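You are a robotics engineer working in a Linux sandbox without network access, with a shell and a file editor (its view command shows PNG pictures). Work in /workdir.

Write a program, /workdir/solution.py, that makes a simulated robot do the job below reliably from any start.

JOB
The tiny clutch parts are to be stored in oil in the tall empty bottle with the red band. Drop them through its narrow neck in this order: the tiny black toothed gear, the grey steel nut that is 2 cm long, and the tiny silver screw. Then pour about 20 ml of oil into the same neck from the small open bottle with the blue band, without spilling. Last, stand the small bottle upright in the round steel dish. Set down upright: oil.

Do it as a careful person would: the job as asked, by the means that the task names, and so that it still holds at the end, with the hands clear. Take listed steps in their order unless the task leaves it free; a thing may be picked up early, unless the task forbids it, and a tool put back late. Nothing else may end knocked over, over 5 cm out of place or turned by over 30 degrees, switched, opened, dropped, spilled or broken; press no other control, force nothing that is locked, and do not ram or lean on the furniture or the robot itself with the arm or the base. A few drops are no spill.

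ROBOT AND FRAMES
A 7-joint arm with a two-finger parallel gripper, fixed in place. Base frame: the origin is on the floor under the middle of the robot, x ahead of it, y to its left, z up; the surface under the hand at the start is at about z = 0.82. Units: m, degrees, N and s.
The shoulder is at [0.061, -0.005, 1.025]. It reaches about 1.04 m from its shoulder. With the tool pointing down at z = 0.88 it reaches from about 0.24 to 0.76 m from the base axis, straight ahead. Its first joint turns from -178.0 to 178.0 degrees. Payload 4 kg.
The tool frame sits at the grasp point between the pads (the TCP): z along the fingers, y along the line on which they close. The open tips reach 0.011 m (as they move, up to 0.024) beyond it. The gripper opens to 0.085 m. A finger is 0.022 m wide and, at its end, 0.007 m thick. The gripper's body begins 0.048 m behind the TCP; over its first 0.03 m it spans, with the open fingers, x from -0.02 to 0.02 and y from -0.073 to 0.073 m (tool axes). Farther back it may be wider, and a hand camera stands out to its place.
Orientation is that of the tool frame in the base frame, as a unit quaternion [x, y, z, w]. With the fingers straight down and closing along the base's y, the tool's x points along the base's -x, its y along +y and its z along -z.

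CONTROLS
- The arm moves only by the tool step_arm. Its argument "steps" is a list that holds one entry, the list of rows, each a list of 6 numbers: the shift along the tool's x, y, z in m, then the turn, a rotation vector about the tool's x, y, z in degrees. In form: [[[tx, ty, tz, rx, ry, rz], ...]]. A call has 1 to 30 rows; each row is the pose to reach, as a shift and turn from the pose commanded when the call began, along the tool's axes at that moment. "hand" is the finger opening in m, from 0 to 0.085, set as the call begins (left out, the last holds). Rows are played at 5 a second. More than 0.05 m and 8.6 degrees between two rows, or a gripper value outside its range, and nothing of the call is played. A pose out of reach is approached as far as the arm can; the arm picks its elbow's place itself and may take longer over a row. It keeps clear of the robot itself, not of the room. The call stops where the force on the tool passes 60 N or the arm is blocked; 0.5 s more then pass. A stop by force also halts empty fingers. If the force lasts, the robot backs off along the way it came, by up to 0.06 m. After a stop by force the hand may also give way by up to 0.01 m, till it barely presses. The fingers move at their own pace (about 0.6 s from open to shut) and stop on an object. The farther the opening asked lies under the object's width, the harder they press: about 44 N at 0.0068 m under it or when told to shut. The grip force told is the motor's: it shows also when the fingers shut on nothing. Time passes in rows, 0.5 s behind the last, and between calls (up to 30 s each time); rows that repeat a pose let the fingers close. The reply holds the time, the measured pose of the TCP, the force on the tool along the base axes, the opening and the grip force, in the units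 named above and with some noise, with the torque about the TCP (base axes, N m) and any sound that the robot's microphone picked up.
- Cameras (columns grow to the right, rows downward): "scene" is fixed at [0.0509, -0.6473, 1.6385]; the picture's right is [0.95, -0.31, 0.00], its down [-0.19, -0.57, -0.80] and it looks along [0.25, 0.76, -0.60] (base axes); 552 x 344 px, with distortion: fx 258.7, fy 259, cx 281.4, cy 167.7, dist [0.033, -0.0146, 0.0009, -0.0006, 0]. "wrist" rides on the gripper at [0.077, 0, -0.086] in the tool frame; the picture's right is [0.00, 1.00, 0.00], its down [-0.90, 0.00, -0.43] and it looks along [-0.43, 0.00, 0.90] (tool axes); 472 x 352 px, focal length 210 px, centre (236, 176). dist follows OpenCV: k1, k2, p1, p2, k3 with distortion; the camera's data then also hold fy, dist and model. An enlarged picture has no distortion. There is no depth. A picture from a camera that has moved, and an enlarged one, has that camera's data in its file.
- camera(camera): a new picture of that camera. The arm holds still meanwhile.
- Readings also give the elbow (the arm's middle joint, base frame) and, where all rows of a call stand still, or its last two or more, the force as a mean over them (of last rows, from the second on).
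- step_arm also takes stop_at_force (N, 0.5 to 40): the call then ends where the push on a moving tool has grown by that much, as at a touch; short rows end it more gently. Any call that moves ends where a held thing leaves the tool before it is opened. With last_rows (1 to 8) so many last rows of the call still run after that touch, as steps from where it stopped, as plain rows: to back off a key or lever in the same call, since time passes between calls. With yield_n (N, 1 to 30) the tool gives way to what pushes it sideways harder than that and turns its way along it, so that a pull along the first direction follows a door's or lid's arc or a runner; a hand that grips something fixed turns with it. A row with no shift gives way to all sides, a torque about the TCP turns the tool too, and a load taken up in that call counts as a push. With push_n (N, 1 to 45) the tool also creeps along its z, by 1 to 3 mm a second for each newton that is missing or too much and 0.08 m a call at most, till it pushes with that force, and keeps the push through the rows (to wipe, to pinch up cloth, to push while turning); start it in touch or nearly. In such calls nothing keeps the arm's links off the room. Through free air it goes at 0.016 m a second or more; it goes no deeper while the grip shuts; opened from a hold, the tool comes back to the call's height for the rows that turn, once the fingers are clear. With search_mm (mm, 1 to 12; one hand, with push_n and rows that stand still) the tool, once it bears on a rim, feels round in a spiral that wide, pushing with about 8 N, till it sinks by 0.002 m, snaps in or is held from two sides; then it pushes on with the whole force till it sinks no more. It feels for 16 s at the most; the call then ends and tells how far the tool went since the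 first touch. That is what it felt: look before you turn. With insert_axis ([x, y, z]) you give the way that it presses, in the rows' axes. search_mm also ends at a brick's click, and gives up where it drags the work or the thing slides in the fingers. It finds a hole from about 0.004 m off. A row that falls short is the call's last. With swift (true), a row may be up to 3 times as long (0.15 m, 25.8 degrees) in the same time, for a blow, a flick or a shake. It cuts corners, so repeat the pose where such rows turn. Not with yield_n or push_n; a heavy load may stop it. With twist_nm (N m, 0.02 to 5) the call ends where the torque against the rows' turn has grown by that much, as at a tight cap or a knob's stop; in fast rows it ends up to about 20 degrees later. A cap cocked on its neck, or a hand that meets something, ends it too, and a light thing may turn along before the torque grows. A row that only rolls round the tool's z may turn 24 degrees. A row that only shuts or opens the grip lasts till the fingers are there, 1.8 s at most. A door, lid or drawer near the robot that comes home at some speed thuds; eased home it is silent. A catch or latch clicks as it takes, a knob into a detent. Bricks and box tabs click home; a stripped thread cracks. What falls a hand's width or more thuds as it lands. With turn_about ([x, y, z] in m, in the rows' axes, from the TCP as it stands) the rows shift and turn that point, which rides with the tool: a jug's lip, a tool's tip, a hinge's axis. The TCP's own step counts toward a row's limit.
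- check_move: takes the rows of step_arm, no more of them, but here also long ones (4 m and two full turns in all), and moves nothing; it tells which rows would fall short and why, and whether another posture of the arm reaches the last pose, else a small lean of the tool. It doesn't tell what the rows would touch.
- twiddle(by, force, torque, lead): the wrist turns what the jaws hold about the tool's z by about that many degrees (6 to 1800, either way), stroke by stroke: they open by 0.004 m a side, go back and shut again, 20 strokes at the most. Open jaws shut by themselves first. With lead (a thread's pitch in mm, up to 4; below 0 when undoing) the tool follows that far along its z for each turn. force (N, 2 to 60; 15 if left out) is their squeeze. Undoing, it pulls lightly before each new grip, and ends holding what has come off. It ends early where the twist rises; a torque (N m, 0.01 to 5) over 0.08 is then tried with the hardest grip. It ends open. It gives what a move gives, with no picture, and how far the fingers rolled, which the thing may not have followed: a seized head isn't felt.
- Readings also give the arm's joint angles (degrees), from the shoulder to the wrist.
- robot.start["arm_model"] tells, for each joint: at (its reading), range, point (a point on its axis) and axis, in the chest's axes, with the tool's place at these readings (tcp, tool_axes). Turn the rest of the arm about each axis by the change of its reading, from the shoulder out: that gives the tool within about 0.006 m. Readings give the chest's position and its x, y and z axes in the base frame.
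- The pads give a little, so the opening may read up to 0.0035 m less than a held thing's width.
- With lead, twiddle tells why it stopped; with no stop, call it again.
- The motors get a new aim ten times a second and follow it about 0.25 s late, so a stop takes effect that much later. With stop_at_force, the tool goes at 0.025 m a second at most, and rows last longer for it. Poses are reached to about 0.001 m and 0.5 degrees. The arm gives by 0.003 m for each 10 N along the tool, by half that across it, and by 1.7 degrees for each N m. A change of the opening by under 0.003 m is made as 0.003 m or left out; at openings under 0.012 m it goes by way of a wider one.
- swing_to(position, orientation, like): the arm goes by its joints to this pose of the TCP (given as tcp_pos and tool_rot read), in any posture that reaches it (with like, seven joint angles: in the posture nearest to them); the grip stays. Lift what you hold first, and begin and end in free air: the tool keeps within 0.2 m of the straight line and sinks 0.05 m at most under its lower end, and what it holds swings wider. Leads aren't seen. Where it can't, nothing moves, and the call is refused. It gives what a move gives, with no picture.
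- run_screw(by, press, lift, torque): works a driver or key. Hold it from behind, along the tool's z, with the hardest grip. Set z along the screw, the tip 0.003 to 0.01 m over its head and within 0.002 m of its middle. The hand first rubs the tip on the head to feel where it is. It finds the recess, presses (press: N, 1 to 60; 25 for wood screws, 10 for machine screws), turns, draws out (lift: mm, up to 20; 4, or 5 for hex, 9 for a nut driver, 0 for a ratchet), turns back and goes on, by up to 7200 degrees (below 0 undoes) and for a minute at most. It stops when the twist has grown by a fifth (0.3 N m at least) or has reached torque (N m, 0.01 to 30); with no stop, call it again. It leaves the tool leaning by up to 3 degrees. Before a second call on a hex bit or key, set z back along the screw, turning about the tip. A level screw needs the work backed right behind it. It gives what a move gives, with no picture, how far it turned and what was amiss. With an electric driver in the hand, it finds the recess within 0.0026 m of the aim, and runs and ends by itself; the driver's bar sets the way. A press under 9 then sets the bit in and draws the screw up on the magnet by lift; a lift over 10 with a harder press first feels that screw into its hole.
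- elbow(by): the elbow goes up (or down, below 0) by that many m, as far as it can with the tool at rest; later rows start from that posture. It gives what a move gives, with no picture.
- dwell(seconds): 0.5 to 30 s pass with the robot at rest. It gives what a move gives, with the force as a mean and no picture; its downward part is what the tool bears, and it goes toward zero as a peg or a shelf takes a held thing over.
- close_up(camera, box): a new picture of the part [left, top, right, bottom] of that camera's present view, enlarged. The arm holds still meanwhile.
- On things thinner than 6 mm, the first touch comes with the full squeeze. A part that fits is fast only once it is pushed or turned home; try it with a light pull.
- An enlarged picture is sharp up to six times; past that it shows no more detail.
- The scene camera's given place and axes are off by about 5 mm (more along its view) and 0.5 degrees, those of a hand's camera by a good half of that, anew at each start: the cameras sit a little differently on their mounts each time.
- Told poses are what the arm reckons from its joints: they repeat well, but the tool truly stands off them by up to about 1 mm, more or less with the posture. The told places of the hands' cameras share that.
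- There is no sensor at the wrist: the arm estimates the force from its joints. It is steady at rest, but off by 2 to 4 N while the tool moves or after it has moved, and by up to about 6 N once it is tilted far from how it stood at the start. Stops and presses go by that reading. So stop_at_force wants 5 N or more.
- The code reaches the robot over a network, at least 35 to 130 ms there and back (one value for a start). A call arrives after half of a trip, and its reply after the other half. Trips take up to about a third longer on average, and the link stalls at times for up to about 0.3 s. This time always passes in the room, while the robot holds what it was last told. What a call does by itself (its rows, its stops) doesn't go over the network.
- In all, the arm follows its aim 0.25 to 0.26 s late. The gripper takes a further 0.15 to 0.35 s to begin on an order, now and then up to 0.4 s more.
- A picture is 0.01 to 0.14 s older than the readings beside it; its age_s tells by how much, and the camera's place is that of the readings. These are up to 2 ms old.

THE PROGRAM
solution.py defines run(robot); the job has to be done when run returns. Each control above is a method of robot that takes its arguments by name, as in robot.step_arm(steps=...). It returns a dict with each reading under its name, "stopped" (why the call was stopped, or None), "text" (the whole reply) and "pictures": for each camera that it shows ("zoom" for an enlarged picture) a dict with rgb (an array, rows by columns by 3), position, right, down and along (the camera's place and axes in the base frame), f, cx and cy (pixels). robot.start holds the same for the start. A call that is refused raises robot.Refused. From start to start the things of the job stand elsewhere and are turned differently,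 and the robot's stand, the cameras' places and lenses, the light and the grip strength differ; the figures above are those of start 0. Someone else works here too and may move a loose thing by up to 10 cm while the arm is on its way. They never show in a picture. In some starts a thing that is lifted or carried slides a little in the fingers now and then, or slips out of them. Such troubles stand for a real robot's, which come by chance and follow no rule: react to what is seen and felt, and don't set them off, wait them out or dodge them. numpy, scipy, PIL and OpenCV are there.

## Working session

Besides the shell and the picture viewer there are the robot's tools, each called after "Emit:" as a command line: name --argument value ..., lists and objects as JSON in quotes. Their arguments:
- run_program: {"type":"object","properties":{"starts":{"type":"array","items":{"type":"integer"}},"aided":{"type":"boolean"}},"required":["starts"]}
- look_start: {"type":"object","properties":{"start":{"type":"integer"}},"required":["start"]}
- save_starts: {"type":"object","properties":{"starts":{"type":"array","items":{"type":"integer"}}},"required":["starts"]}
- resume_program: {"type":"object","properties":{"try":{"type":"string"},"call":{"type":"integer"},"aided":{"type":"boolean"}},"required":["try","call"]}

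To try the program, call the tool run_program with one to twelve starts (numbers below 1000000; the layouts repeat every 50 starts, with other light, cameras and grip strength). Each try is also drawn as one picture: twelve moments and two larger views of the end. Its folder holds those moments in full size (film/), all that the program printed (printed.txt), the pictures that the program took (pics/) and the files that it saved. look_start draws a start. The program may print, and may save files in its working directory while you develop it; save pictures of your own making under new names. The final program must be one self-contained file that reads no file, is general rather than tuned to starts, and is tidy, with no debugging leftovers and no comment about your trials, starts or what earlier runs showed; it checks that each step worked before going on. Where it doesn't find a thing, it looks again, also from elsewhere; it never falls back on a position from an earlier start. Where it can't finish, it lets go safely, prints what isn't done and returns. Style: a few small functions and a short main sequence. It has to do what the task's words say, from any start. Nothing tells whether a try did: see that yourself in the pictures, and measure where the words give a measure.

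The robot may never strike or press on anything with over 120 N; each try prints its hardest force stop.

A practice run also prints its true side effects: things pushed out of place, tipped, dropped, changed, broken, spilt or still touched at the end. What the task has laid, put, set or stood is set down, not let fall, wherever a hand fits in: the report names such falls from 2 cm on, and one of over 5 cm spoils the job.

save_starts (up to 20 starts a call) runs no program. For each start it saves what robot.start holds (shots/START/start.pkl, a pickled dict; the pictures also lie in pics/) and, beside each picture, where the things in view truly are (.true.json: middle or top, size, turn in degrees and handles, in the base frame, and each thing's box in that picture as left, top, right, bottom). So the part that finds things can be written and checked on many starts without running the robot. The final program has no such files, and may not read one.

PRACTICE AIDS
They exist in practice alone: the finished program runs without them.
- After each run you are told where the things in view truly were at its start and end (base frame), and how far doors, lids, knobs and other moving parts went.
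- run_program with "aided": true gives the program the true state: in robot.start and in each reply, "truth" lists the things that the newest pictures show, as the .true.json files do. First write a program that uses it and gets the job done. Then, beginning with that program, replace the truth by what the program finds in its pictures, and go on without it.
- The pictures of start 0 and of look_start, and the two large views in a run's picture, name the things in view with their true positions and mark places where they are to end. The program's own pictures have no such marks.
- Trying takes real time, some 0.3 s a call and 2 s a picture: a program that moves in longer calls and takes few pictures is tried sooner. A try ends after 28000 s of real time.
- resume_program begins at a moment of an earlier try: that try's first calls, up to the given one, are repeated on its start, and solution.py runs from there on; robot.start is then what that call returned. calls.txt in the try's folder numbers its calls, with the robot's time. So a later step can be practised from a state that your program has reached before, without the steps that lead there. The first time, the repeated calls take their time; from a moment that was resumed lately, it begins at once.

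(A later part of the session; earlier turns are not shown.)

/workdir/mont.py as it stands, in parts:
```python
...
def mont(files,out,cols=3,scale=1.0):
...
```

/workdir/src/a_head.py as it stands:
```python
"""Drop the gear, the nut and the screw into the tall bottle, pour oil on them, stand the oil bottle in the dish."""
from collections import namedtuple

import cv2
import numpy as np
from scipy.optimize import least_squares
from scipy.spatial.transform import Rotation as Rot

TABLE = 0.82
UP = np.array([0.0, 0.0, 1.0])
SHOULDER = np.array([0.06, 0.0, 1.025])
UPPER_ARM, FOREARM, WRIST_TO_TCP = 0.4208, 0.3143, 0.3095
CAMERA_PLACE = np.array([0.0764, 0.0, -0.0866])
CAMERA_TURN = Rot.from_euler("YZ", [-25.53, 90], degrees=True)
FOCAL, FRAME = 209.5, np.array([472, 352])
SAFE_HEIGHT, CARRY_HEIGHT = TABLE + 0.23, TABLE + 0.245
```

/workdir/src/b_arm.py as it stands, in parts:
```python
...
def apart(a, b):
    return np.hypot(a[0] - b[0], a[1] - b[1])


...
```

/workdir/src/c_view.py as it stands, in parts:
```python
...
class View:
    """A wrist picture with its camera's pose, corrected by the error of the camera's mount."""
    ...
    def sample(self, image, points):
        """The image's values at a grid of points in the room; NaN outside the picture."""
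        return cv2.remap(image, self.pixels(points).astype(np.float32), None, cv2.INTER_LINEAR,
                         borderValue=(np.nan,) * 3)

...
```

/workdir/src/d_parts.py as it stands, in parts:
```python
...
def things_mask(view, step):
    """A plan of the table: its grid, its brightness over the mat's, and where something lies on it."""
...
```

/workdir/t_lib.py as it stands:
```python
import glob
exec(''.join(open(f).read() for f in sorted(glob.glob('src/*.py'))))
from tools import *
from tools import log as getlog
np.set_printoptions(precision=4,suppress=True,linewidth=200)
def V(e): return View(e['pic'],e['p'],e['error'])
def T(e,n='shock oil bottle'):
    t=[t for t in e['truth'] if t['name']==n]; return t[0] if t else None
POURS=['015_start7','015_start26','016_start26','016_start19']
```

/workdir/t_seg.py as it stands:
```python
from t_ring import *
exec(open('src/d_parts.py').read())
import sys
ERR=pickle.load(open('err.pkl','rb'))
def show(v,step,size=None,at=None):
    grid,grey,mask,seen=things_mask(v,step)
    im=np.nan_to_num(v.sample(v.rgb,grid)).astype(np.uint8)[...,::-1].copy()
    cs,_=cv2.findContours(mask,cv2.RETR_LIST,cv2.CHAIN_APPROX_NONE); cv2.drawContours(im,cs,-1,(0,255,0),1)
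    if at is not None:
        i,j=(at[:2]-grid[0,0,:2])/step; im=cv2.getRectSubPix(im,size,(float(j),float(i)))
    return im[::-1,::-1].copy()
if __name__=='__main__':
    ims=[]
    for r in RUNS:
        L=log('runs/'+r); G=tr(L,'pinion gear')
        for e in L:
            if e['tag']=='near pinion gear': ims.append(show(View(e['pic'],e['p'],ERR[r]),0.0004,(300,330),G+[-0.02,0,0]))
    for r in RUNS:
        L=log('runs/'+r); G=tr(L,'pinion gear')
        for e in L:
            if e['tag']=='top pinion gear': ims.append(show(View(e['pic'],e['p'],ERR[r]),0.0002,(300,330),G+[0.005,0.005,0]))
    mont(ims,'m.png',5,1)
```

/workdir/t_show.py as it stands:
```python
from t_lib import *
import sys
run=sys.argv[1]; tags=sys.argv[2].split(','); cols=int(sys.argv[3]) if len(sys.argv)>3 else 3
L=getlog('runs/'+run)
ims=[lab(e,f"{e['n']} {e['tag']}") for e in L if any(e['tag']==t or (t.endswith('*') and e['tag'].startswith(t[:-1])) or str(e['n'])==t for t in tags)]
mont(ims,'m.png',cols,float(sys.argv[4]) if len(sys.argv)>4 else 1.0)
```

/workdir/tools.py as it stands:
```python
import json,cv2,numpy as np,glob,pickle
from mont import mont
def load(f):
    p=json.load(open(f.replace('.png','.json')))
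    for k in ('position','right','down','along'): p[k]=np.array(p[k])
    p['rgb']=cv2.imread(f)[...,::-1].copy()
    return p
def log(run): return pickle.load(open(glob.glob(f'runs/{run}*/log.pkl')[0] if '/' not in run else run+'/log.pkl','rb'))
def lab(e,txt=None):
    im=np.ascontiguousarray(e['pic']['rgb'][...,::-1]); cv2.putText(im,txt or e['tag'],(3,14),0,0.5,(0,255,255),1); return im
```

```bash
cd /workdir && python - <<'E'
from t_lib import *
L=getlog('runs/012_start0')
print([(e['tag'],round(e['p'][2],2),round(e['pic']['f']/209.5,1)) for e in L])
seen={}
for e in L:
    for t in e['truth']: seen.setdefault(t['name'],t)
for t in seen.values(): print(t['name'],t['centre'],t.get('size'))
L=getlog('runs/014_start19')
print([(e['tag'],round(e['p'][2],2),round(e['pic']['f']/209.5,1)) for e in L])
E
cat t_ring.py | head -12; python t_seg.py
```

```text
[('survey', np.float64(1.18), 2.0), ('survey', np.float64(1.18), 2.0), ('survey', np.float64(1.18), 2.0), ('survey', np.float64(1.18), 2.0), ('survey', np.float64(1.18), 2.0), ('survey', np.float64(1.18), 2.0), ('calib', np.float64(1.15), 4.0), ('calib', np.float64(1.06), 4.0), ('calib', np.float64(1.06), 4.0), ('calib', np.float64(1.15), 4.0), ('calib', np.float64(1.06), 4.0), ('calib', np.float64(1.06), 4.0), ('steel parts dish', np.float64(1.05), 2.0), ('shock oil bottle', np.float64(1.05), 5.0), ('parts', np.float64(1.05), 2.0), ('top pinion gear', np.float64(1.04), 6.1), ('near pinion gear', np.float64(1.04), 2.3), ('high pinion gear', np.float64(1.04), 6.1), ('low pinion gear', np.float64(0.88), 5.0), ('held pinion gear', np.float64(0.88), 5.0), ('over pinion gear', np.float64(1.06), 3.0), ('drop pinion gear', np.float64(1.02), 4.0), ('into pinion gear', np.float64(1.02), 4.0), ('top clutch nut', np.float64(1.04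), 6.1), ('near clutch nut', np.float64(1.04), 2.3), ('high clutch nut', np.float64(1.04), 6.1), ('low clutch nut', np.float64(0.89), 5.0), ('held clutch nut', np.float64(0.88), 5.0), ('over clutch nut', np.float64(1.06), 3.0), ('drop clutch nut', np.float64(1.02), 4.0), ('into clutch nut', np.float64(1.02), 4.0), ('top clutch screw', np.float64(1.04), 6.1), ('near clutch screw', np.float64(1.04), 2.3), ('high clutch screw', np.float64(1.04), 6.1), ('low clutch screw', np.float64(0.88), 5.0), ('held clutch screw', np.float64(0.87), 5.0), ('over clutch screw', np.float64(1.06), 3.0), ('drop clutch screw', np.float64(1.02), 4.0), ('into clutch screw', np.float64(1.03), 4.0)]
fuel bottle [0.377, -0.053, 0.904] [0.068, 0.068, 0.168]
shock oil bottle [0.348, 0.44, 0.864] [0.038, 0.038, 0.088]
steel parts dish [0.549, -0.203, 0.832] [0.116, 0.113, 0.025]
front foam wheel [0.616, 0.273, 0.85] [0.061, 0.061, 0.026]
front left suspension arm [0.652, 0.289, 0.841] None
pinion gear [0.654, 0.139, 0.824] [0.009, 0.009, 0.009]
clutch nut [0.669, 0.154, 0.83] [0.011, 0.011, 0.02]
clutch screw [0.58, 0.166, 0.822] [0.008, 0.006, 0.005]
wheel nut [0.608, 0.268, 0.85] [0.009, 0.007, 0.006]
front left tie rod [0.67, 0.268, 0.849] None
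front belt pulley [0.671, 0.237, 0.842] None
exhaust coupler [0.655, 0.215, 0.833] [0.018, 0.018, 0.027]
battery box lid [0.718, 0.21, 0.86] [0.062, 0.028, 0.013]
tank lid [0.751, 0.245, 0.877] None
nitro engine [0.702, -0.087, 0.865] [0.046, 0.095, 0.09]
clutch shoe [0.667, 0.096, 0.822] [0.023, 0.023, 0.005]
cup washer [0.683, 0.101, 0.821] [0.01, 0.01, 0.002]
thrust ring [0.692, 0.084, 0.821] [0.011, 0.011, 0.002]
bench scale tare button [0.694, -0.42, 0.839] None
clutch bell [0.722, 0.108, 0.833] [0.028, 0.028, 0.025]
flywheel [0.695, 0.146, 0.826] [0.035, 0.034, 0.012]
rear foam wheel [0.759, 0.054, 0.85] [0.061, 0.061, 0.028]
bench scale [0.78, -0.365, 0.829] [0.17, 0.22, 0.018]
rear left suspension arm [0.783, 0.071, 0.839] None
rear belt pulley [0.767, 0.107, 0.852] None
fuel tank [0.75, 0.233, 0.861] [0.058, 0.044, 0.066]
front left steering knuckle [0.624, 0.278, 0.85] None
model car [0.741, 0.228, 0.88] [0.364, 0.173, 0.112]
[('parts', np.float64(1.1), 2.0), ('near pinion gear', np.float64(1.04), 2.5), ('top pinion gear', np.float64(1.04), 6.1), ('low pinion gear', np.float64(0.88), 5.0), ('held pinion gear', np.float64(0.9), 5.0), ('near pinion gear', np.float64(1.04), 2.5), ('top pinion gear', np.float64(1.04), 6.1), ('low pinion gear', np.float64(0.88), 5.0), ('held pinion gear', np.float64(0.9), 5.0), ('near pinion gear', np.float64(1.04), 2.5), ('top pinion gear', np.float64(1.04), 6.1), ('low pinion gear', np.float64(0.88), 5.0), ('near clutch nut', np.float64(1.04), 2.5), ('top clutch nut', np.float64(1.04), 6.1), ('low clutch nut', np.float64(0.88), 5.0), ('held clutch nut', np.float64(0.9), 5.0), ('near clutch nut', np.float64(1.04), 2.5), ('top clutch nut', np.float64(1.04), 6.1), ('low clutch nut', np.float64(0.88), 5.0), ('held clutch nut', np.float64(0.9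), 5.0), ('near clutch nut', np.float64(1.04), 2.5), ('top clutch nut', np.float64(1.04), 6.1), ('low clutch nut', np.float64(0.88), 5.0), ('near clutch screw', np.float64(1.04), 2.5), ('top clutch screw', np.float64(1.04), 6.1), ('low clutch screw', np.float64(0.88), 5.0), ('held clutch screw', np.float64(0.89), 5.0), ('near clutch screw', np.float64(1.04), 2.5), ('top clutch screw', np.float64(1.04), 6.1), ('low clutch screw', np.float64(0.88), 5.0), ('held clutch screw', np.float64(0.89), 5.0), ('near clutch screw', np.float64(1.04), 2.5), ('top clutch screw', np.float64(1.04), 6.1), ('low clutch screw', np.float64(0.88), 5.0)]
exec(open('src/a_head.py').read()+open('src/c_view.py').read())
from tools import *
np.set_printoptions(precision=4,suppress=True,linewidth=200)
def tr(L,n):
    for e in L:
        for t in e['truth']:
            if t['name']==n: return np.array(t['centre'])
RUNS=[f'012_start{s}' for s in (0,1,3,5,6,7,8,9,13,19)]
if __name__=='__main__':
  for r in RUNS:
    L=log('runs/'+r); Z=np.zeros(6)
    for col,n in ((RED,'fuel bottle'),(BLUE,'shock oil bottle')):
```

View /workdir/m.png

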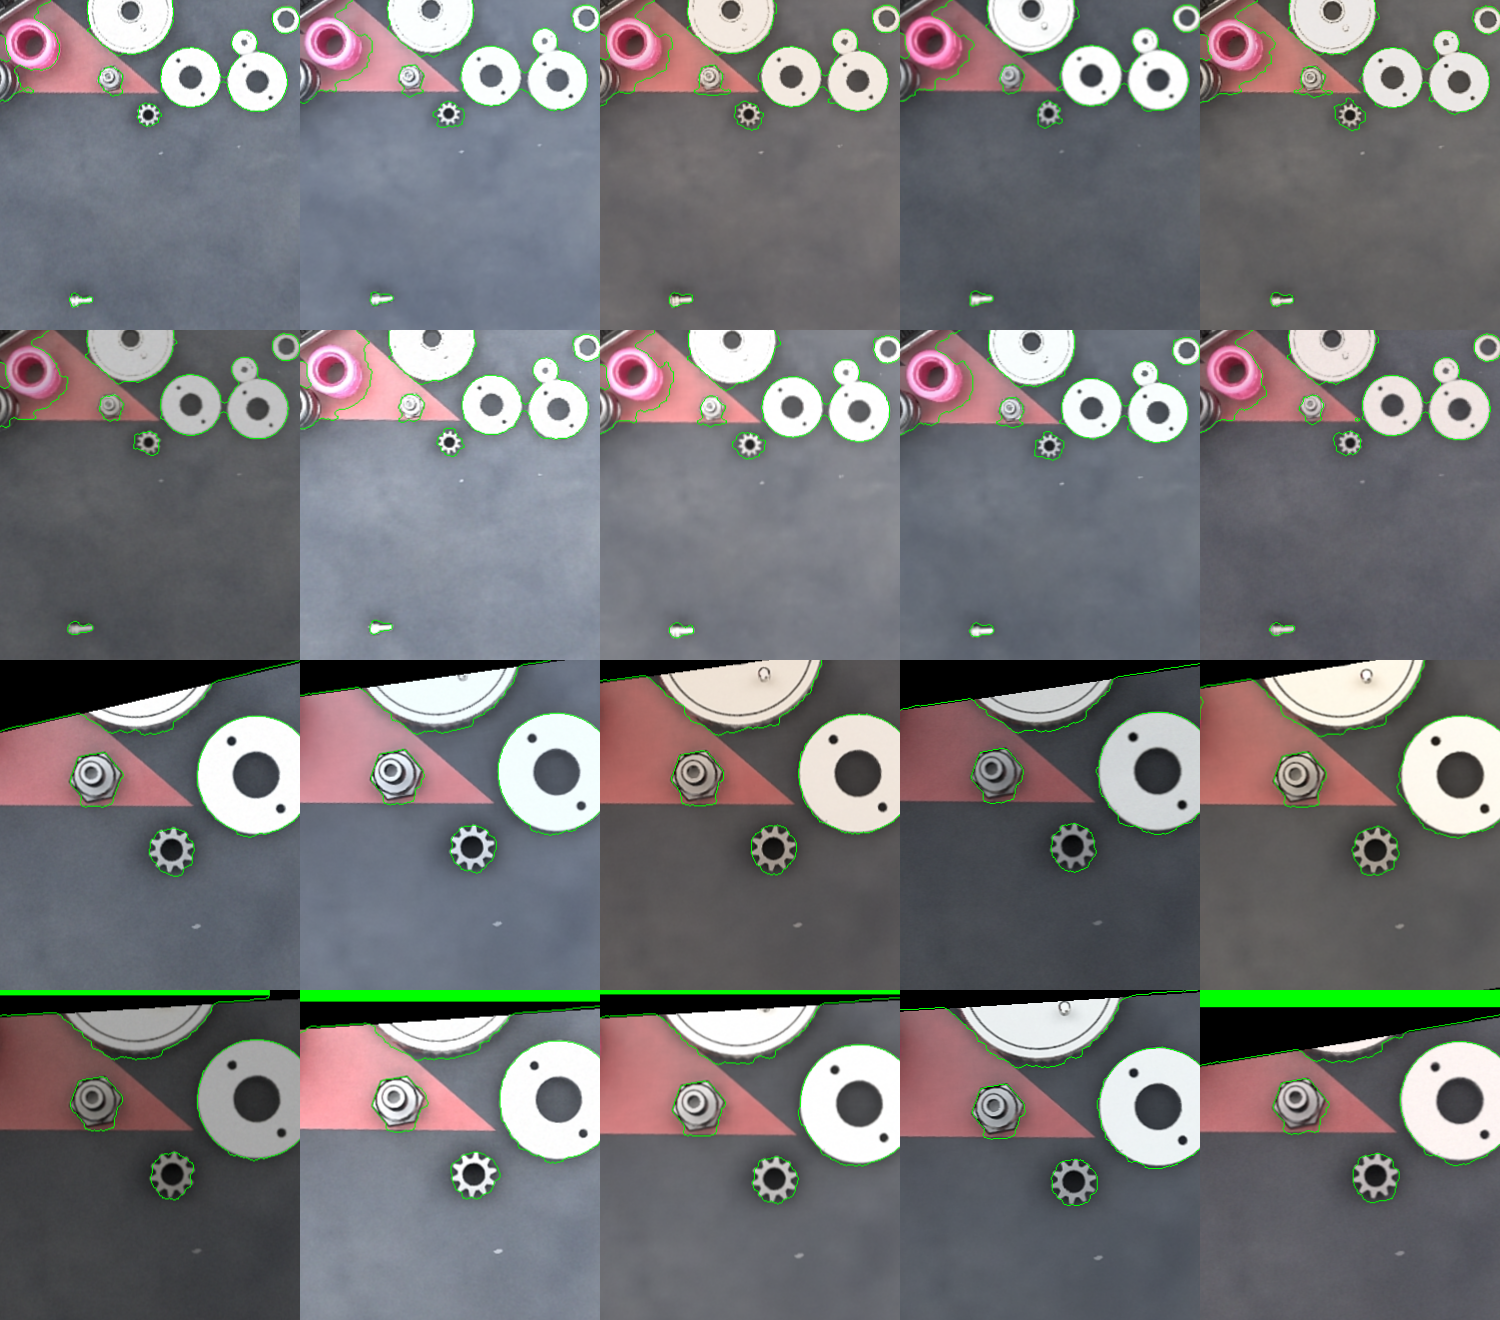

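```bash
cd /workdir && cat > t_feat.py <<'E'
from t_lib import *
ERR=pickle.load(open('err.pkl','rb'))
def feats(v,step=0.0002):
    grid,grey,mask,seen=things_mask(v,step); out=[]
    n,labels=cv2.connectedComponents(mask)
    for k in range(1,n):
        pts=grid[labels==k][:,:2]
        if not 15e-6<len(pts)*step**2<300e-6: continue
        (cx,cy),(a,b),ang=cv2.minAreaRect((pts*1000).astype(np.float32))
        c=np.r_[pts.mean(0),TABLE+0.003]; g=grey[labels==k]
        i,j=(c[:2]-grid[0,0,:2])/step
        pol=cv2.warpPolar(grey,(40,120),(j,i),0.008/step,cv2.INTER_LINEAR)
        F=np.abs(np.fft.rfft(pol,axis=0))/120
        t10=F[10,15:23].mean()/(np.sqrt((F[[7,8,9,11,12,13],15:23]**2).mean())+1e-3)
        t6=F[6,22:31].mean()/(np.sqrt((F[[4,5,7,8],22:31]**2).mean())+1e-3)
        out.append(dict(c=c,L=max(a,b),W=min(a,b),fill=len(pts)*step**2*1e6/a/b,med=np.median(g),hi=np.percentile(g,85),lo=np.percentile(g,15),t10=t10,t6=t6,core=pol[:,:6].mean(),ring=pol[:,12:17].mean(),
           im=cv2.getRectSubPix(np.nan_to_num(v.sample(v.rgb,grid)).astype(np.uint8)[...,::-1].copy(),(150,150),(j,i)),m=cv2.getRectSubPix(mask*255,(150,150),(j,i))))
    return out
if __name__=='__main__':
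  ims=[]
  for r in ['014_start10','014_start19','014_start24','012_start7','012_start6']:
    for e in getlog('runs/'+r):
        if e['tag'].startswith('top') :
            v=View(e['pic'],e['p'],ERR.get(r,np.zeros(6))); t=T(e,e['tag'][4:])
            for f in feats(v):
                if t is None or apart(f['c'],t['centre'])>0.008: continue
                im=f['im']; cs,_=cv2.findContours((f['m']>127).astype(np.uint8),cv2.RETR_LIST,cv2.CHAIN_APPROX_NONE); cv2.drawContours(im,cs,-1,(0,255,0),1)
                im=cv2.resize(im,(210,210))
                for y,s in ((12,f"{f['L']:.1f}x{f['W']:.1f} f{f['fill']:.2f} e{1000*apart(f['c'],t['centre']):.1f}"),(190,f"{f['lo']:.1f} {f['med']:.1f} {f['hi']:.1f} c{f['core']:.1f} r{f['ring']:.1f}"),(205,f"t10 {f['t10']:.1f} t6 {f['t6']:.1f} {t['tilt']}")): cv2.putText(im,s,(2,y),0,0.45,(0,255,255),1)
                ims.append(im)
  mont(ims,'m.png',8)
E
python t_feat.py
```

```text
numpy/fft/_pocketfft.py:101: RuntimeWarning: overflow encountered in cast
  return ufunc(a, fct, axes=[(axis,), (), (axis,)], out=out)
/workdir/t_feat.py:14: RuntimeWarning: overflow encountered in square
  t10=F[10,15:23].mean()/(np.sqrt((F[[7,8,9,11,12,13],15:23]**2).mean())+1e-3)
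/workdir/t_feat.py:14: RuntimeWarning: invalid value encountered in scalar divide
  t10=F[10,15:23].mean()/(np.sqrt((F[[7,8,9,11,12,13],15:23]**2).mean())+1e-3)
/workdir/t_feat.py:15: RuntimeWarning: overflow encountered in square
  t6=F[6,22:31].mean()/(np.sqrt((F[[4,5,7,8],22:31]**2).mean())+1e-3)
numpy/_core/_methods.py:134: RuntimeWarning: overflow encountered in reduce
  ret = umr_sum(arr, axis, dtype, out, keepdims, where=where)
numpy/fft/_pocketfft.py:101: RuntimeWarning: invalid value encountered in cast
  return ufunc(a, fct, axes=[(axis,), (), (axis,)], out=out)
numpy/_core/_methods.py:134: RuntimeWarning: invalid value encountered in reduce
  ret = umr_sum(arr, axis, dtype, out, keepdims, where=where)
```

View /workdir/m.png

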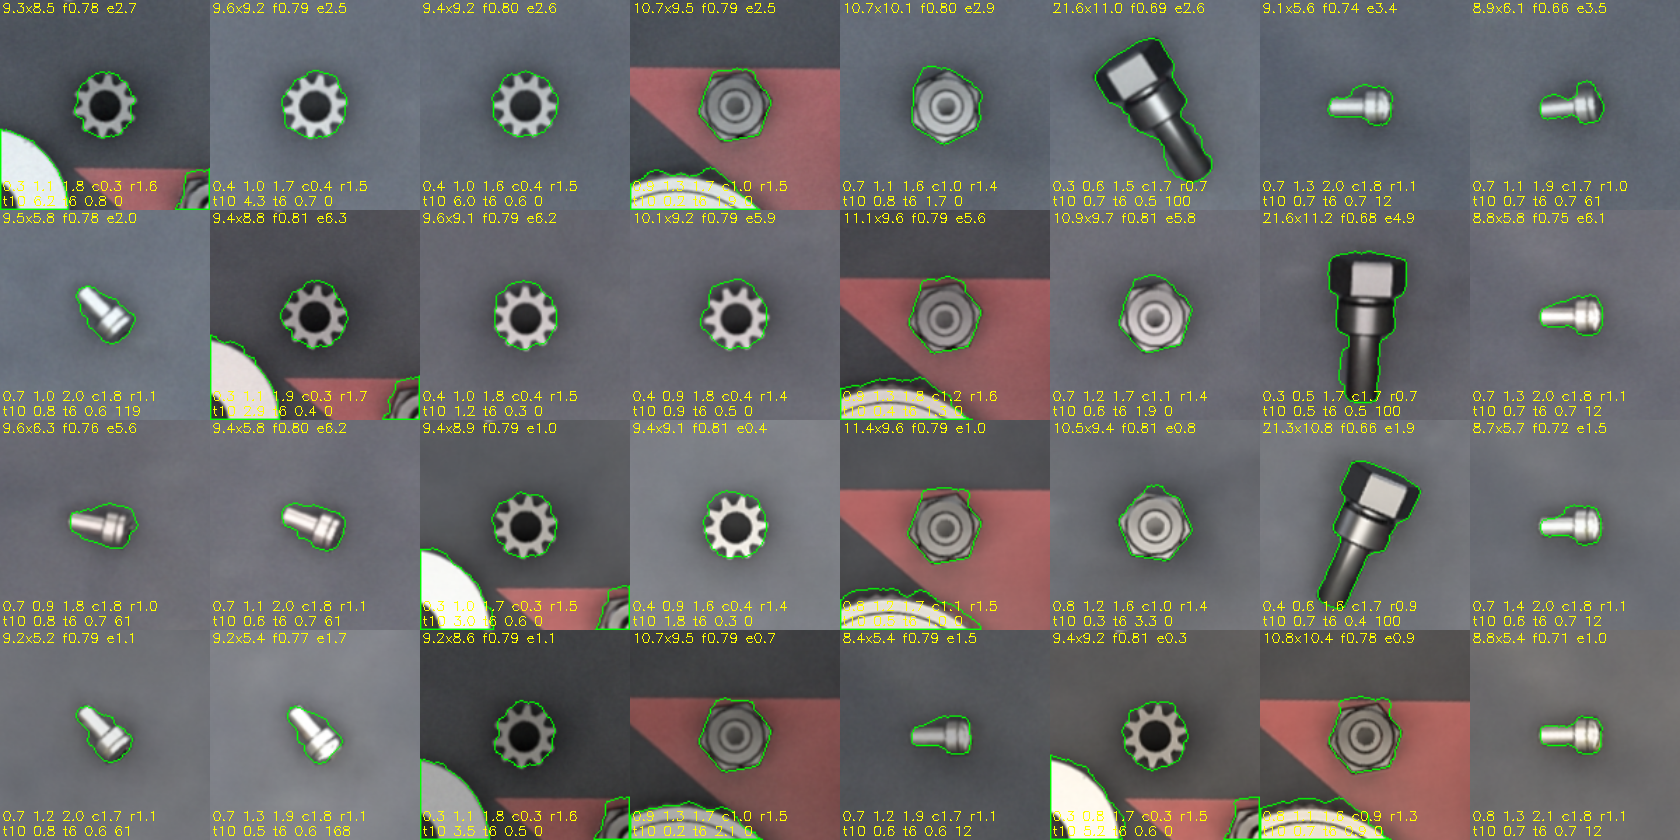

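```bash
cd /workdir && python - <<'E'
from t_lib import *
for r in sorted(glob.glob('runs/01[0-4]_*')):
    try: L=getlog(r)
    except Exception: continue
    rows={}
    for e in L:
        w=e['tag'].split(' ',1)
        if w[0] in('held','over','drop','lift','up') and len(w)>1:
            t=T(e,w[1])
            if t: rows.setdefault(w[1],[]).append((w[0],(Rot.from_quat(e['q']).inv().apply(np.array(t['centre'])-e['p'])*1000).round(0),t['tilt'],round(e['width']*1000,1)))
    for k,v in rows.items():
        d=max(np.abs(a[1]-v[0][1]).max() for a in v)
        if d>=2 or max(a[2] for a in v)-min(a[2] for a in v)>5: print(r[5:],k,v)
L=getlog('runs/015_start26'); last=None
for e in L:
    t=T(e)
    if t and e['width']<0.04:
        R=Rot.from_quat(e['q']); c=R.inv().apply(np.array(t['centre'])-e['p'])*1000; pitch=np.degrees(np.arctan2(-R.apply([0,0,1])[2],R.apply([1,0,0])[2]))
        cur=np.r_[c,t['tilt']-abs(pitch-42)]
        if last is None or np.abs(cur-last).max()>1.8: print(e['tag'],e['clock'],cur.round(1))
        last=cur
E
python t_show.py 012_start3 "held*,over*,drop*,into*" 4 0.9
```

```text
011_start4 clutch screw [('held', array([ 0.,  0., 21.]), 16, 5.3), ('over', array([ 0.,  1., 20.]), 27, 4.9), ('drop', array([-0., -0., 21.]), 27, 4.9)]Traceback (most recent call last):
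  File "<stdin>", line 10, in <module>
TypeError: unsupported operand type(s) for -: 'NoneType' and 'float'
Traceback (most recent call last):
  File "/workdir/t_show.py", line 5, in <module>
    ims=[lab(e,f"{e['n']} {e['tag']}") for e in L if any(e['tag']==t or (t.endswith('*') and e['tag'].startswith(t[:-1])) or str(e['n'])==t for t in tags)]
                                                     ~~~^^^^^^^^^^^^^^^^^^^^^^^^^^^^^^^^^^^^^^^^^^^^^^^^^^^^^^^^^^^^^^^^^^^^^^^^^^^^^^^^^^^^^^^^^^^^^^^^^^
  File "/workdir/t_show.py", line 5, in <genexpr>
    ims=[lab(e,f"{e['n']} {e['tag']}") for e in L if any(e['tag']==t or (t.endswith('*') and e['tag'].startswith(t[:-1])) or str(e['n'])==t for t in tags)]
                                                                                                                                 ~^^^^^
KeyError: 'n'
```

View /workdir/m.png

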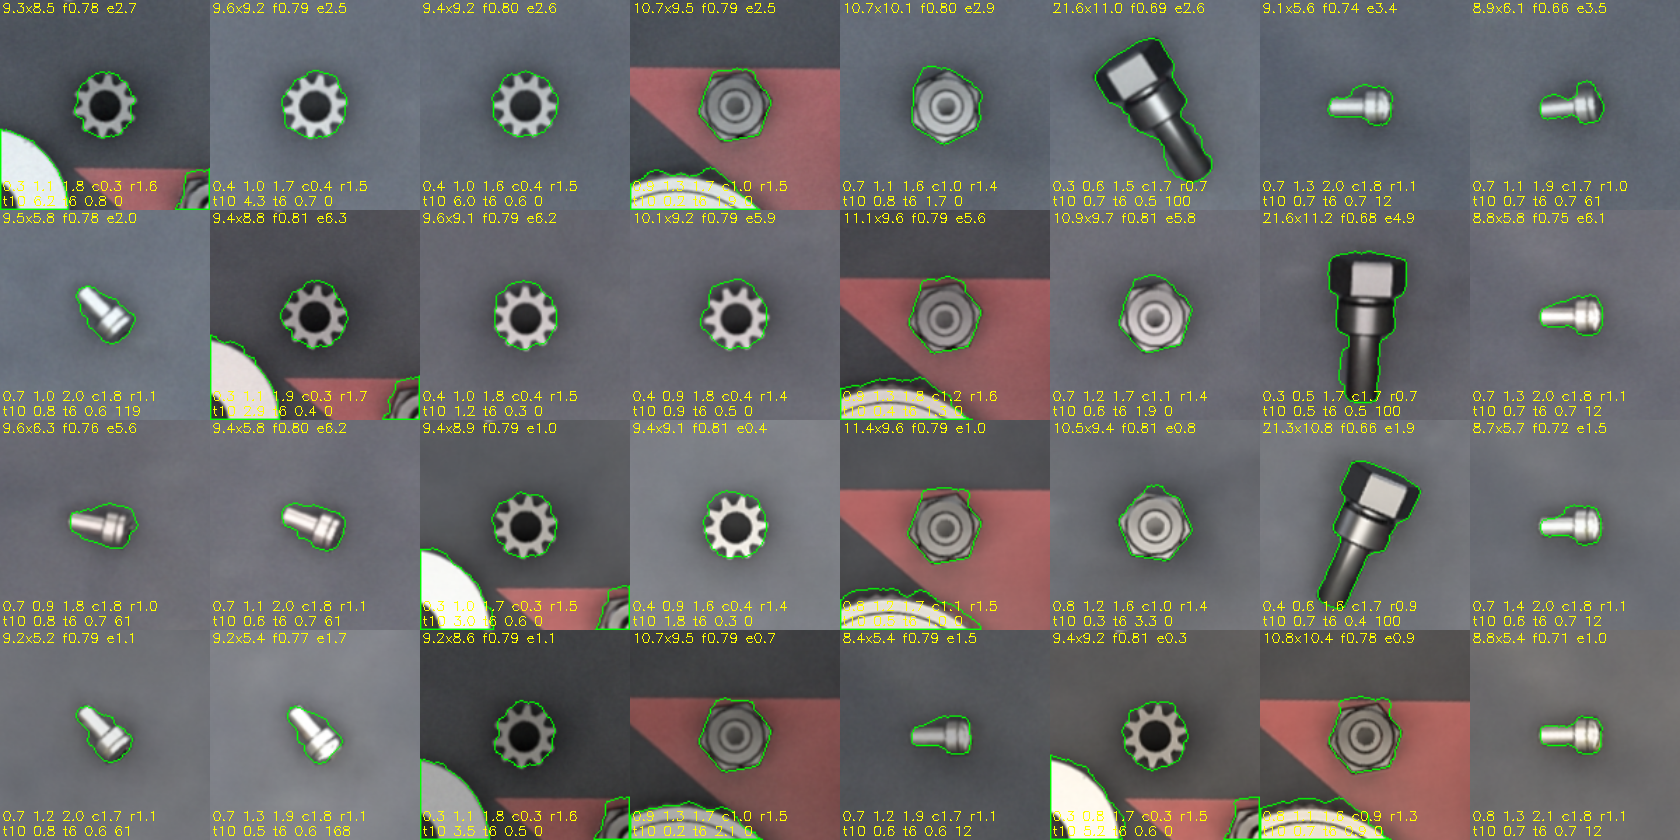

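```bash
cd /workdir && sed -i "s/e\['n'\]/e.get('n','')/g" t_show.py && python - <<'E'
from t_lib import *
for r in sorted(glob.glob('runs/01[1-4]_*')):
    try: L=getlog(r)
    except Exception: continue
    rows={}
    for e in L:
        if 0.003<e['width']<0.0105:
            for nm in ('pinion gear','clutch nut','clutch screw'):
                t=T(e,nm)
                if t:
                    c=Rot.from_quat(e['q']).inv().apply(np.array(t['centre'])-e['p'])*1000
                    if np.linalg.norm(c)<32 and abs(c[1])<4: rows.setdefault(nm,[]).append((e['tag'][:5],c.round(0).tolist(),t['tilt'],round(e['width']*1000,1)))
    for k,v in rows.items():
        d=max(np.abs(np.array(a[1])-v[0][1]).max() for a in v)
        if d>=2: print(r[5:],k,v)
L=getlog('runs/015_start26'); last=None
for e in L:
    t=T(e)
    if t and e['width']<0.04:
        R=Rot.from_quat(e['q']); c=R.inv().apply(np.array(t['centre'])-e['p'])*1000; pitch=np.degrees(np.arctan2(-R.apply([0,0,1])[2],R.apply([1,0,0])[2]))
        cur=np.r_[c,t['tilt']-abs(pitch-42)]
        if last is None or np.abs(cur-last).max()>1.8: print(e['tag'],e['clock'],cur.round(1))
        last=cur
E
python t_show.py 012_start3 "held*,over*,drop*,into*" 4 0.9
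```

```text
Traceback (most recent call last):
  File "<stdin>", line 11, in <module>
TypeError: unsupported operand type(s) for -: 'NoneType' and 'float'
```

View /workdir/m.png

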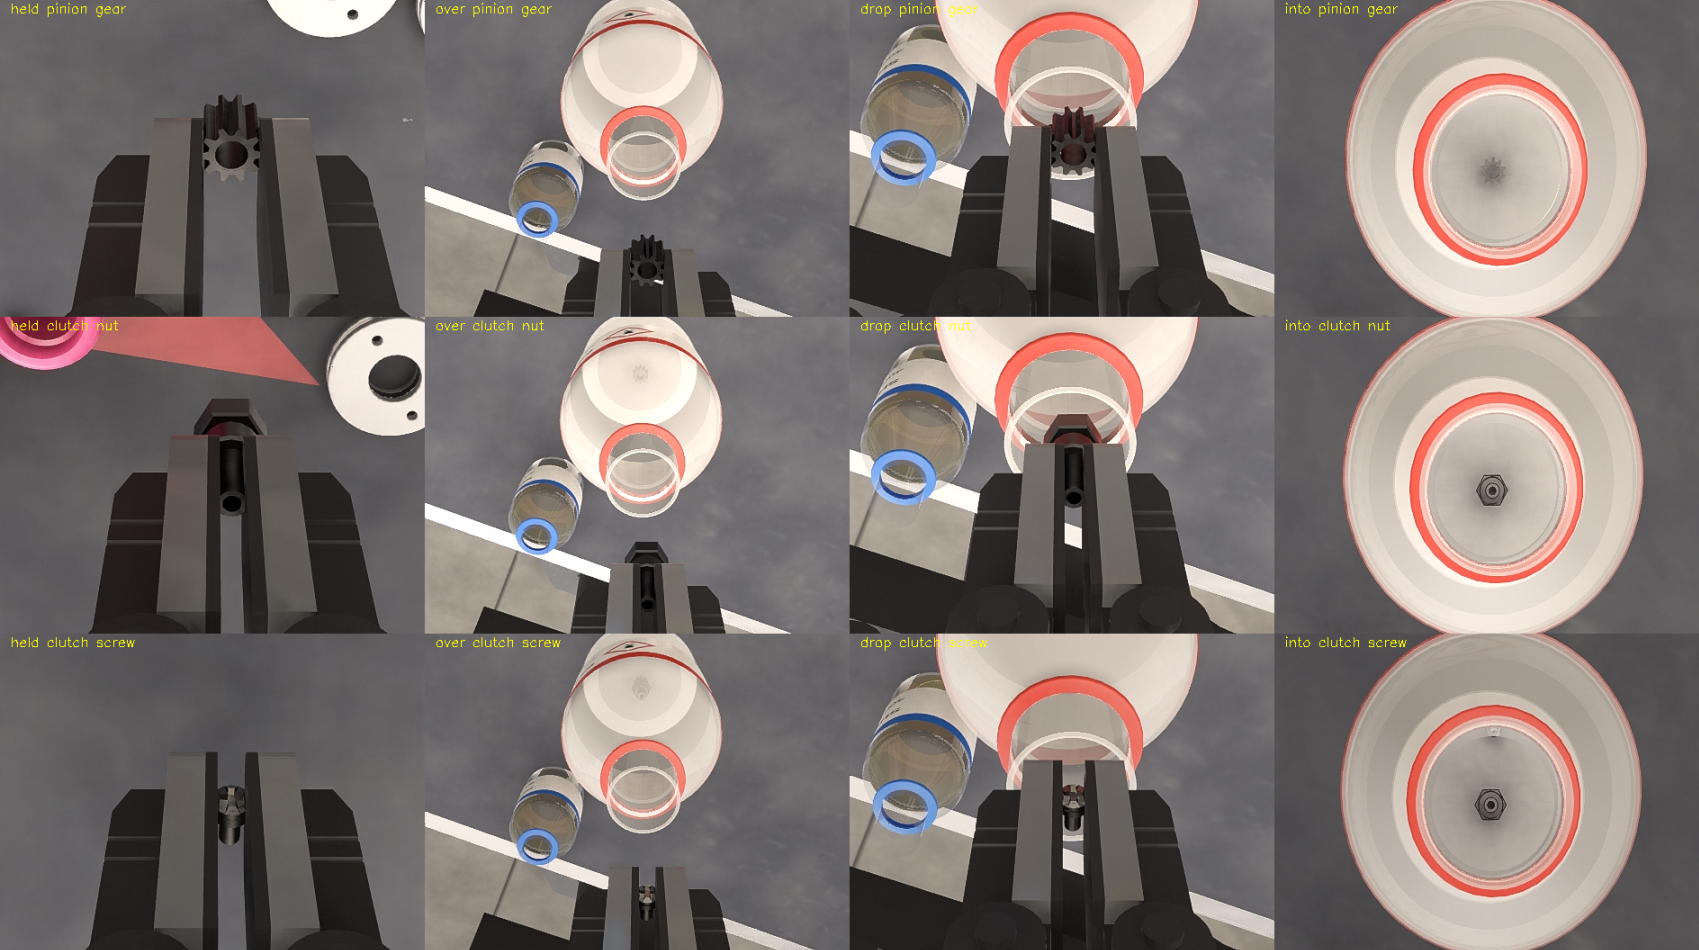

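```bash
cd /workdir && python - <<'E'
from t_lib import *
for r in sorted(glob.glob('runs/01[1-4]_*')):
    try: L=getlog(r)
    except Exception: continue
    rows={}
    for e in L:
        if e.get('width') and e.get('p') is not None and np.ndim(e['p']) and 0.003<e['width']<0.0105:
            for nm in ('pinion gear','clutch nut','clutch screw'):
                t=T(e,nm)
                if t and None not in t['centre']:
                    c=Rot.from_quat(e['q']).inv().apply(np.array(t['centre'])-e['p'])*1000
                    if np.linalg.norm(c)<32 and abs(c[1])<4: rows.setdefault(nm,[]).append((e['tag'][:5],c.round(0).tolist(),t['tilt'],round(e['width']*1000,1)))
    for k,v in rows.items():
        d=max(np.abs(np.array(a[1])-v[0][1]).max() for a in v)
        if d>=2: print(r[5:],k,v)
L=getlog('runs/015_start26'); last=None
for e in L:
    t=T(e)
    if t and e['width']<0.04:
        R=Rot.from_quat(e['q']); c=R.inv().apply(np.array(t['centre'])-e['p'])*1000; pitch=np.degrees(np.arctan2(-R.apply([0,0,1])[2],R.apply([1,0,0])[2]))
        cur=np.r_[c,t['tilt']-abs(pitch-42)]
        if last is None or np.abs(cur-last).max()>1.8: print(e['tag'],e['clock'],cur.round(1))
        last=cur
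E
cat runs/013_start3/log.txt 2>/dev/null | cut -c1-150 | head -30; grep -h heard runs/012_*/log.txt runs/012_*/printed.txt 2>/dev/null | head
```

```text
swing [ 13.  19.   0.  73.  -0.  88. -13.] [13.8, 19.0, 1.9, 73.5, -0.8, 87.5, -12.0] [0.195, 0.027, 1.4232] 7.4
grip ([0.63, 0.116, 0.822], -90.0, 12) 0.0 0.0088 35.2 [0.6298, 0.1148, 0.8443] [-0.5, 1.2, -0.7]
  held 0.0088 ([0.63, 0.114, 0.852], -90.0, 5)
  over 0.0084 ([0.4, 0.0, 1.044], -90.0, 3)
  put 0.0084 ([0.62, 0.13, 0.827], -110.0, 3)
grip ([0.619, 0.129, 0.822], -110.0, 12) -20.0 0.0088 35.3 [0.6187, 0.128, 0.8444] [0.4, 2.5, 0.2]
  held 0.0088 ([0.619, 0.127, 0.856], -110.0, 14)
  over 0.0088 ([0.399, 0.0, 1.047], -90.0, 13)
  put 0.0084 ([0.613, 0.131, 0.837], -114.0, 3)
grip ([0.613, 0.13, 0.822], -113.0, 12) -23.0 0.0 27.8 [0.613, 0.129, 0.8444] [-0.4, 1.0, -1.3]
  held 0.0 ([0.613, 0.13, 0.822], -113.0, 12)
  over 0.0 ([0.613, 0.13, 0.822], -113.0, 12)
LOSTTraceback (most recent call last):
  File "<stdin>", line 10, in <module>
TypeError: argument of type 'NoneType' is not iterable
```

```bash
cd /workdir && python - <<'E'
from t_lib import *
for r in sorted(glob.glob('runs/01[1-4]_*')):
    try: L=getlog(r)
    except Exception: continue
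    rows={}
    for e in L:
        if e.get('width') and 0.003<e['width']<0.0105:
            for nm in ('pinion gear','clutch nut','clutch screw'):
                t=T(e,nm)
                if t and t['centre']:
                    c=Rot.from_quat(e['q']).inv().apply(np.array(t['centre'])-e['p'])*1000
                    if np.linalg.norm(c)<36 and abs(c[1])<4: rows.setdefault(nm,[]).append((e['tag'][:4],*c.round(0).astype(int).tolist(),t['tilt']))
    for k,v in rows.items():
        d=max(np.abs(np.array(a[1:4])-v[0][1:4]).max() for a in v)
        if d>=3: print(r[5:],k,v)
L=getlog('runs/015_start26'); last=None
for e in L:
    t=T(e)
    if t and t['centre'] and e['width']<0.04:
        R=Rot.from_quat(e['q']); c=R.inv().apply(np.array(t['centre'])-e['p'])*1000; pitch=np.degrees(np.arctan2(-R.apply([0,0,1])[2],R.apply([1,0,0])[2]))
        cur=np.r_[c,t['tilt']-abs(pitch-42)]
        if last is None or np.abs(cur-last).max()>1.8: print(e['tag'],e['clock'],cur.round(1))
        last=cur
E
grep -c thud runs/012_*/calls.txt runs/012_*/log.txt; cat collect1.py | sed -n 1,200p | grep -n -i -A3 "drop" | cut -c1-260 | head -30
```

```text
013_start3 clutch screw [('held', 0, 1, 22, 5), ('over', 1, 0, 22, 3), ('put ', 0, 0, 22, 3), ('held', 1, 1, 18, 14), ('over', 0, 0, 19, 13), ('put ', 0, 1, 11, 3)]
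gripped 41.2 [ 6.1  0.1 -6.2 -0. ]
p60 64.2 [ 9.6 -0.  -5.2  2. ]
level1 dish 97.5 [ 8.7  0.  -4.   5.8]
set 112.5 [ 6.3 -0.7 -2.7 15.8]
runs/012_start0/calls.txt:0
runs/012_start1/calls.txt:0
runs/012_start13/calls.txt:0
runs/012_start19/calls.txt:0
runs/012_start3/calls.txt:0
runs/012_start5/calls.txt:0
runs/012_start6/calls.txt:0
runs/012_start7/calls.txt:0
runs/012_start8/calls.txt:0
runs/012_start9/calls.txt:0
118:        a.go(F+[0,0,0.168+0.024+0.004]-shift*u(az),step=0.01); snap(a,'drop '+n,tips(),4)
119:        r=a.hand(0.016); print('drop',r.get('heard'))
120-        a.go(F+[0,0,0.205]-0.0765*u(az),step=0.02); snap(a,'into '+n,F,4); print('in',np.round(xy(n)-F,3))
121-    a.go(a.p+[0,0,0.05])grep: runs/012_*/log.txt: No such file or directory
```

```bash
cd /workdir
python - <<'E'
from t_lib import *
ERR=pickle.load(open('err.pkl','rb')); ims=[];ims2=[]
for r in ERR:
    L=getlog('runs/'+r); D=[T(e,'steel parts dish') for e in L if T(e,'steel parts dish')][0]; D=np.array(D['centre']); 
    def crop(e):
        v=View(e['pic'],e['p'],ERR[r]); n=np.arange(-0.085,0.085,0.0006); g=np.stack(np.meshgrid(D[0]-n,D[1]-n,[TABLE+0.025],indexing='ij'),-1)[:,:,0]
        return v.sample(v.rgb,g)
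    ims.append(np.nan_to_num(crop([e for e in L if e['tag']=='steel parts dish'][0])).astype(np.uint8)[...,::-1].copy())
    cs=[crop(e) for e in L if e['tag']=='survey']; ims2.append(np.nan_to_num(min(cs,key=lambda c:np.isnan(c).sum())).astype(np.uint8)[...,::-1].copy())
mont(ims+ims2,'m.png',5)
E
```

```text
(no output)
```

View /workdir/m.png

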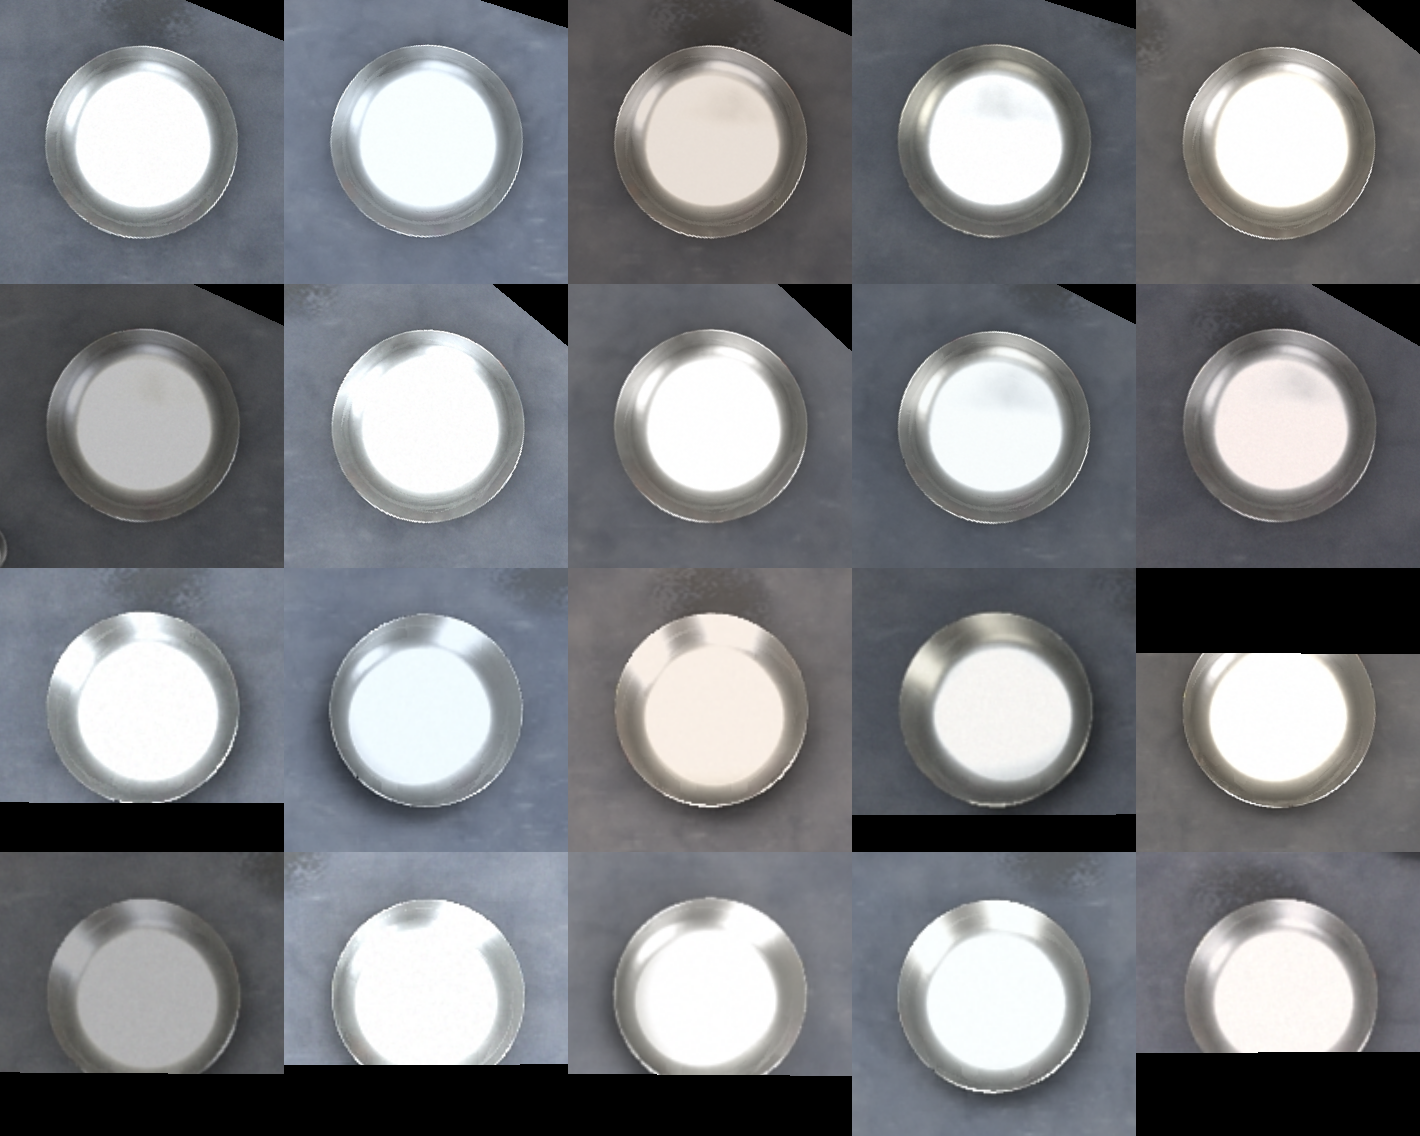

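```bash
cd /workdir && grep -rhoi "[^.]*left the tool[^.]*\." runs/*/ --include=*.txt | sort | uniq -c | head -5; grep -rh "STOP" runs/*/log.txt | head -5 | cut -c1-250; sed -n 100,117p collect1.py | cut -c1-220; python - <<'E'
import json,glob
t=json.load(open(glob.glob('shots/0/pics/*scene*.true.json')[0] if glob.glob('shots/0/pics/*scene*.true.json') else glob.glob('shots/0/*scene*.true.json')[0]))
t=t if isinstance(t,list) else t.get('things',t)
for x in t:
    if x.get('size') and x.get('centre') and (x['size'][2]>0.02 or x['centre'][0]<0.6): print(x['name'],x['centre'],x['size'])
E
```

```text
      1 stopped stopped in row 2: the held thing left the tool; the commande [0.
      1 stopped stopped in row 3: the held thing left the tool; the commande [0.
      1 stopped stopped in row 5: the held thing left the tool; the commande [0.
      1 stopped stopped in row 7: the held thing left the tool; the commande [0.
  STOP 85 dev_main<<module><_run_code<_run_module_as_main stopped in row 7: the force on the tool changed by as much as was aske [0.5046, -0.2417, 0.8635]
  STOP 103 dev_main<<module><_run_code<_run_module_as_main stopped in row 9: the force on the tool changed by as much as was aske [0.547, -0.2174, 0.8586]
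  STOP 99 dev_main<<module><_run_code<_run_module_as_main stopped in row 9: the force on the tool changed by as much as was aske [0.5284, -0.2698, 0.8598]
  STOP 100 dev_main<<module><_run_code<_run_module_as_main stopped in row 7: the force on the tool changed by as much as was aske [0.5041, -0.2409, 0.863]
        a.go(G+[0,0,0.035],step=0.03); snap(a,'low '+n,Q,5)
        Q=xy(n); G=Q-shift*u(az)+[0,0,0.024+h]; a.go(G+[0,0,0.01],step=0.02)
        r=a.go(G-[0,0,0.003*(h==0)],step=0.002,stop_at_force=6)
        if r['stopped']: r=a.go(a.p+[0,0,0.0008])
        r=a.hand(0.0); print('grip',n,r['width'],r['finger_force'],r['tcp_pos'])
        tips=lambda: a.p+a.R.apply([0,0,0.024])
        a.go(a.p+[0,0,0.03],step=0.01); snap(a,'held '+n,tips(),5); print(a.last['width'],a.last['stopped'])
        a.path([(np.r_[a.p[:2],0.98],a.R),(np.r_[a.p[:2]*0.9,1.065],a.R)],step=0.03); print(a.last['width'])
        F=xy('fuel bottle'); az=radial(F)
        a.go(F+[0,0,0.245]-shift*u(az),facing(az,90),step=0.03); snap(a,'over '+n,F+[0,0,0.165],3); print(a.last['width'],xy('fuel bottle')-F)
        print(TR[n]['centre'],TR[n]['tilt'], a.last['tcp_pos'])
        if a.last['width']<0.001:
            print('LOST',n); a.hand(0.085); P=a.p.copy(); TR[n]['centre']=None
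            for dx in (0,-0.1,0.1):
              for dy in (0,-0.13,0.13):
                a.go([np.clip(P[0]+dx-0.04,0.3,0.6),P[1]+dy,1.05],facing(0,90)); snap(a,'lost',box=[118,0,354,176])
            print('found at',TR[n]); continue
        F=xy('fuel bottle')
fuel bottle [0.377, -0.053, 0.904] [0.068, 0.068, 0.168]
shock oil bottle [0.348, 0.44, 0.864] [0.038, 0.038, 0.088]
steel parts dish [0.549, -0.203, 0.832] [0.116, 0.113, 0.025]
front foam wheel [0.616, 0.273, 0.85] [0.061, 0.061, 0.026]
exhaust coupler [0.655, 0.215, 0.833] [0.018, 0.018, 0.027]
exhaust coupler [0.668, 0.2, 0.833] [0.018, 0.018, 0.027]
exhaust coupler [0.681, 0.183, 0.833] [0.018, 0.018, 0.027]
```

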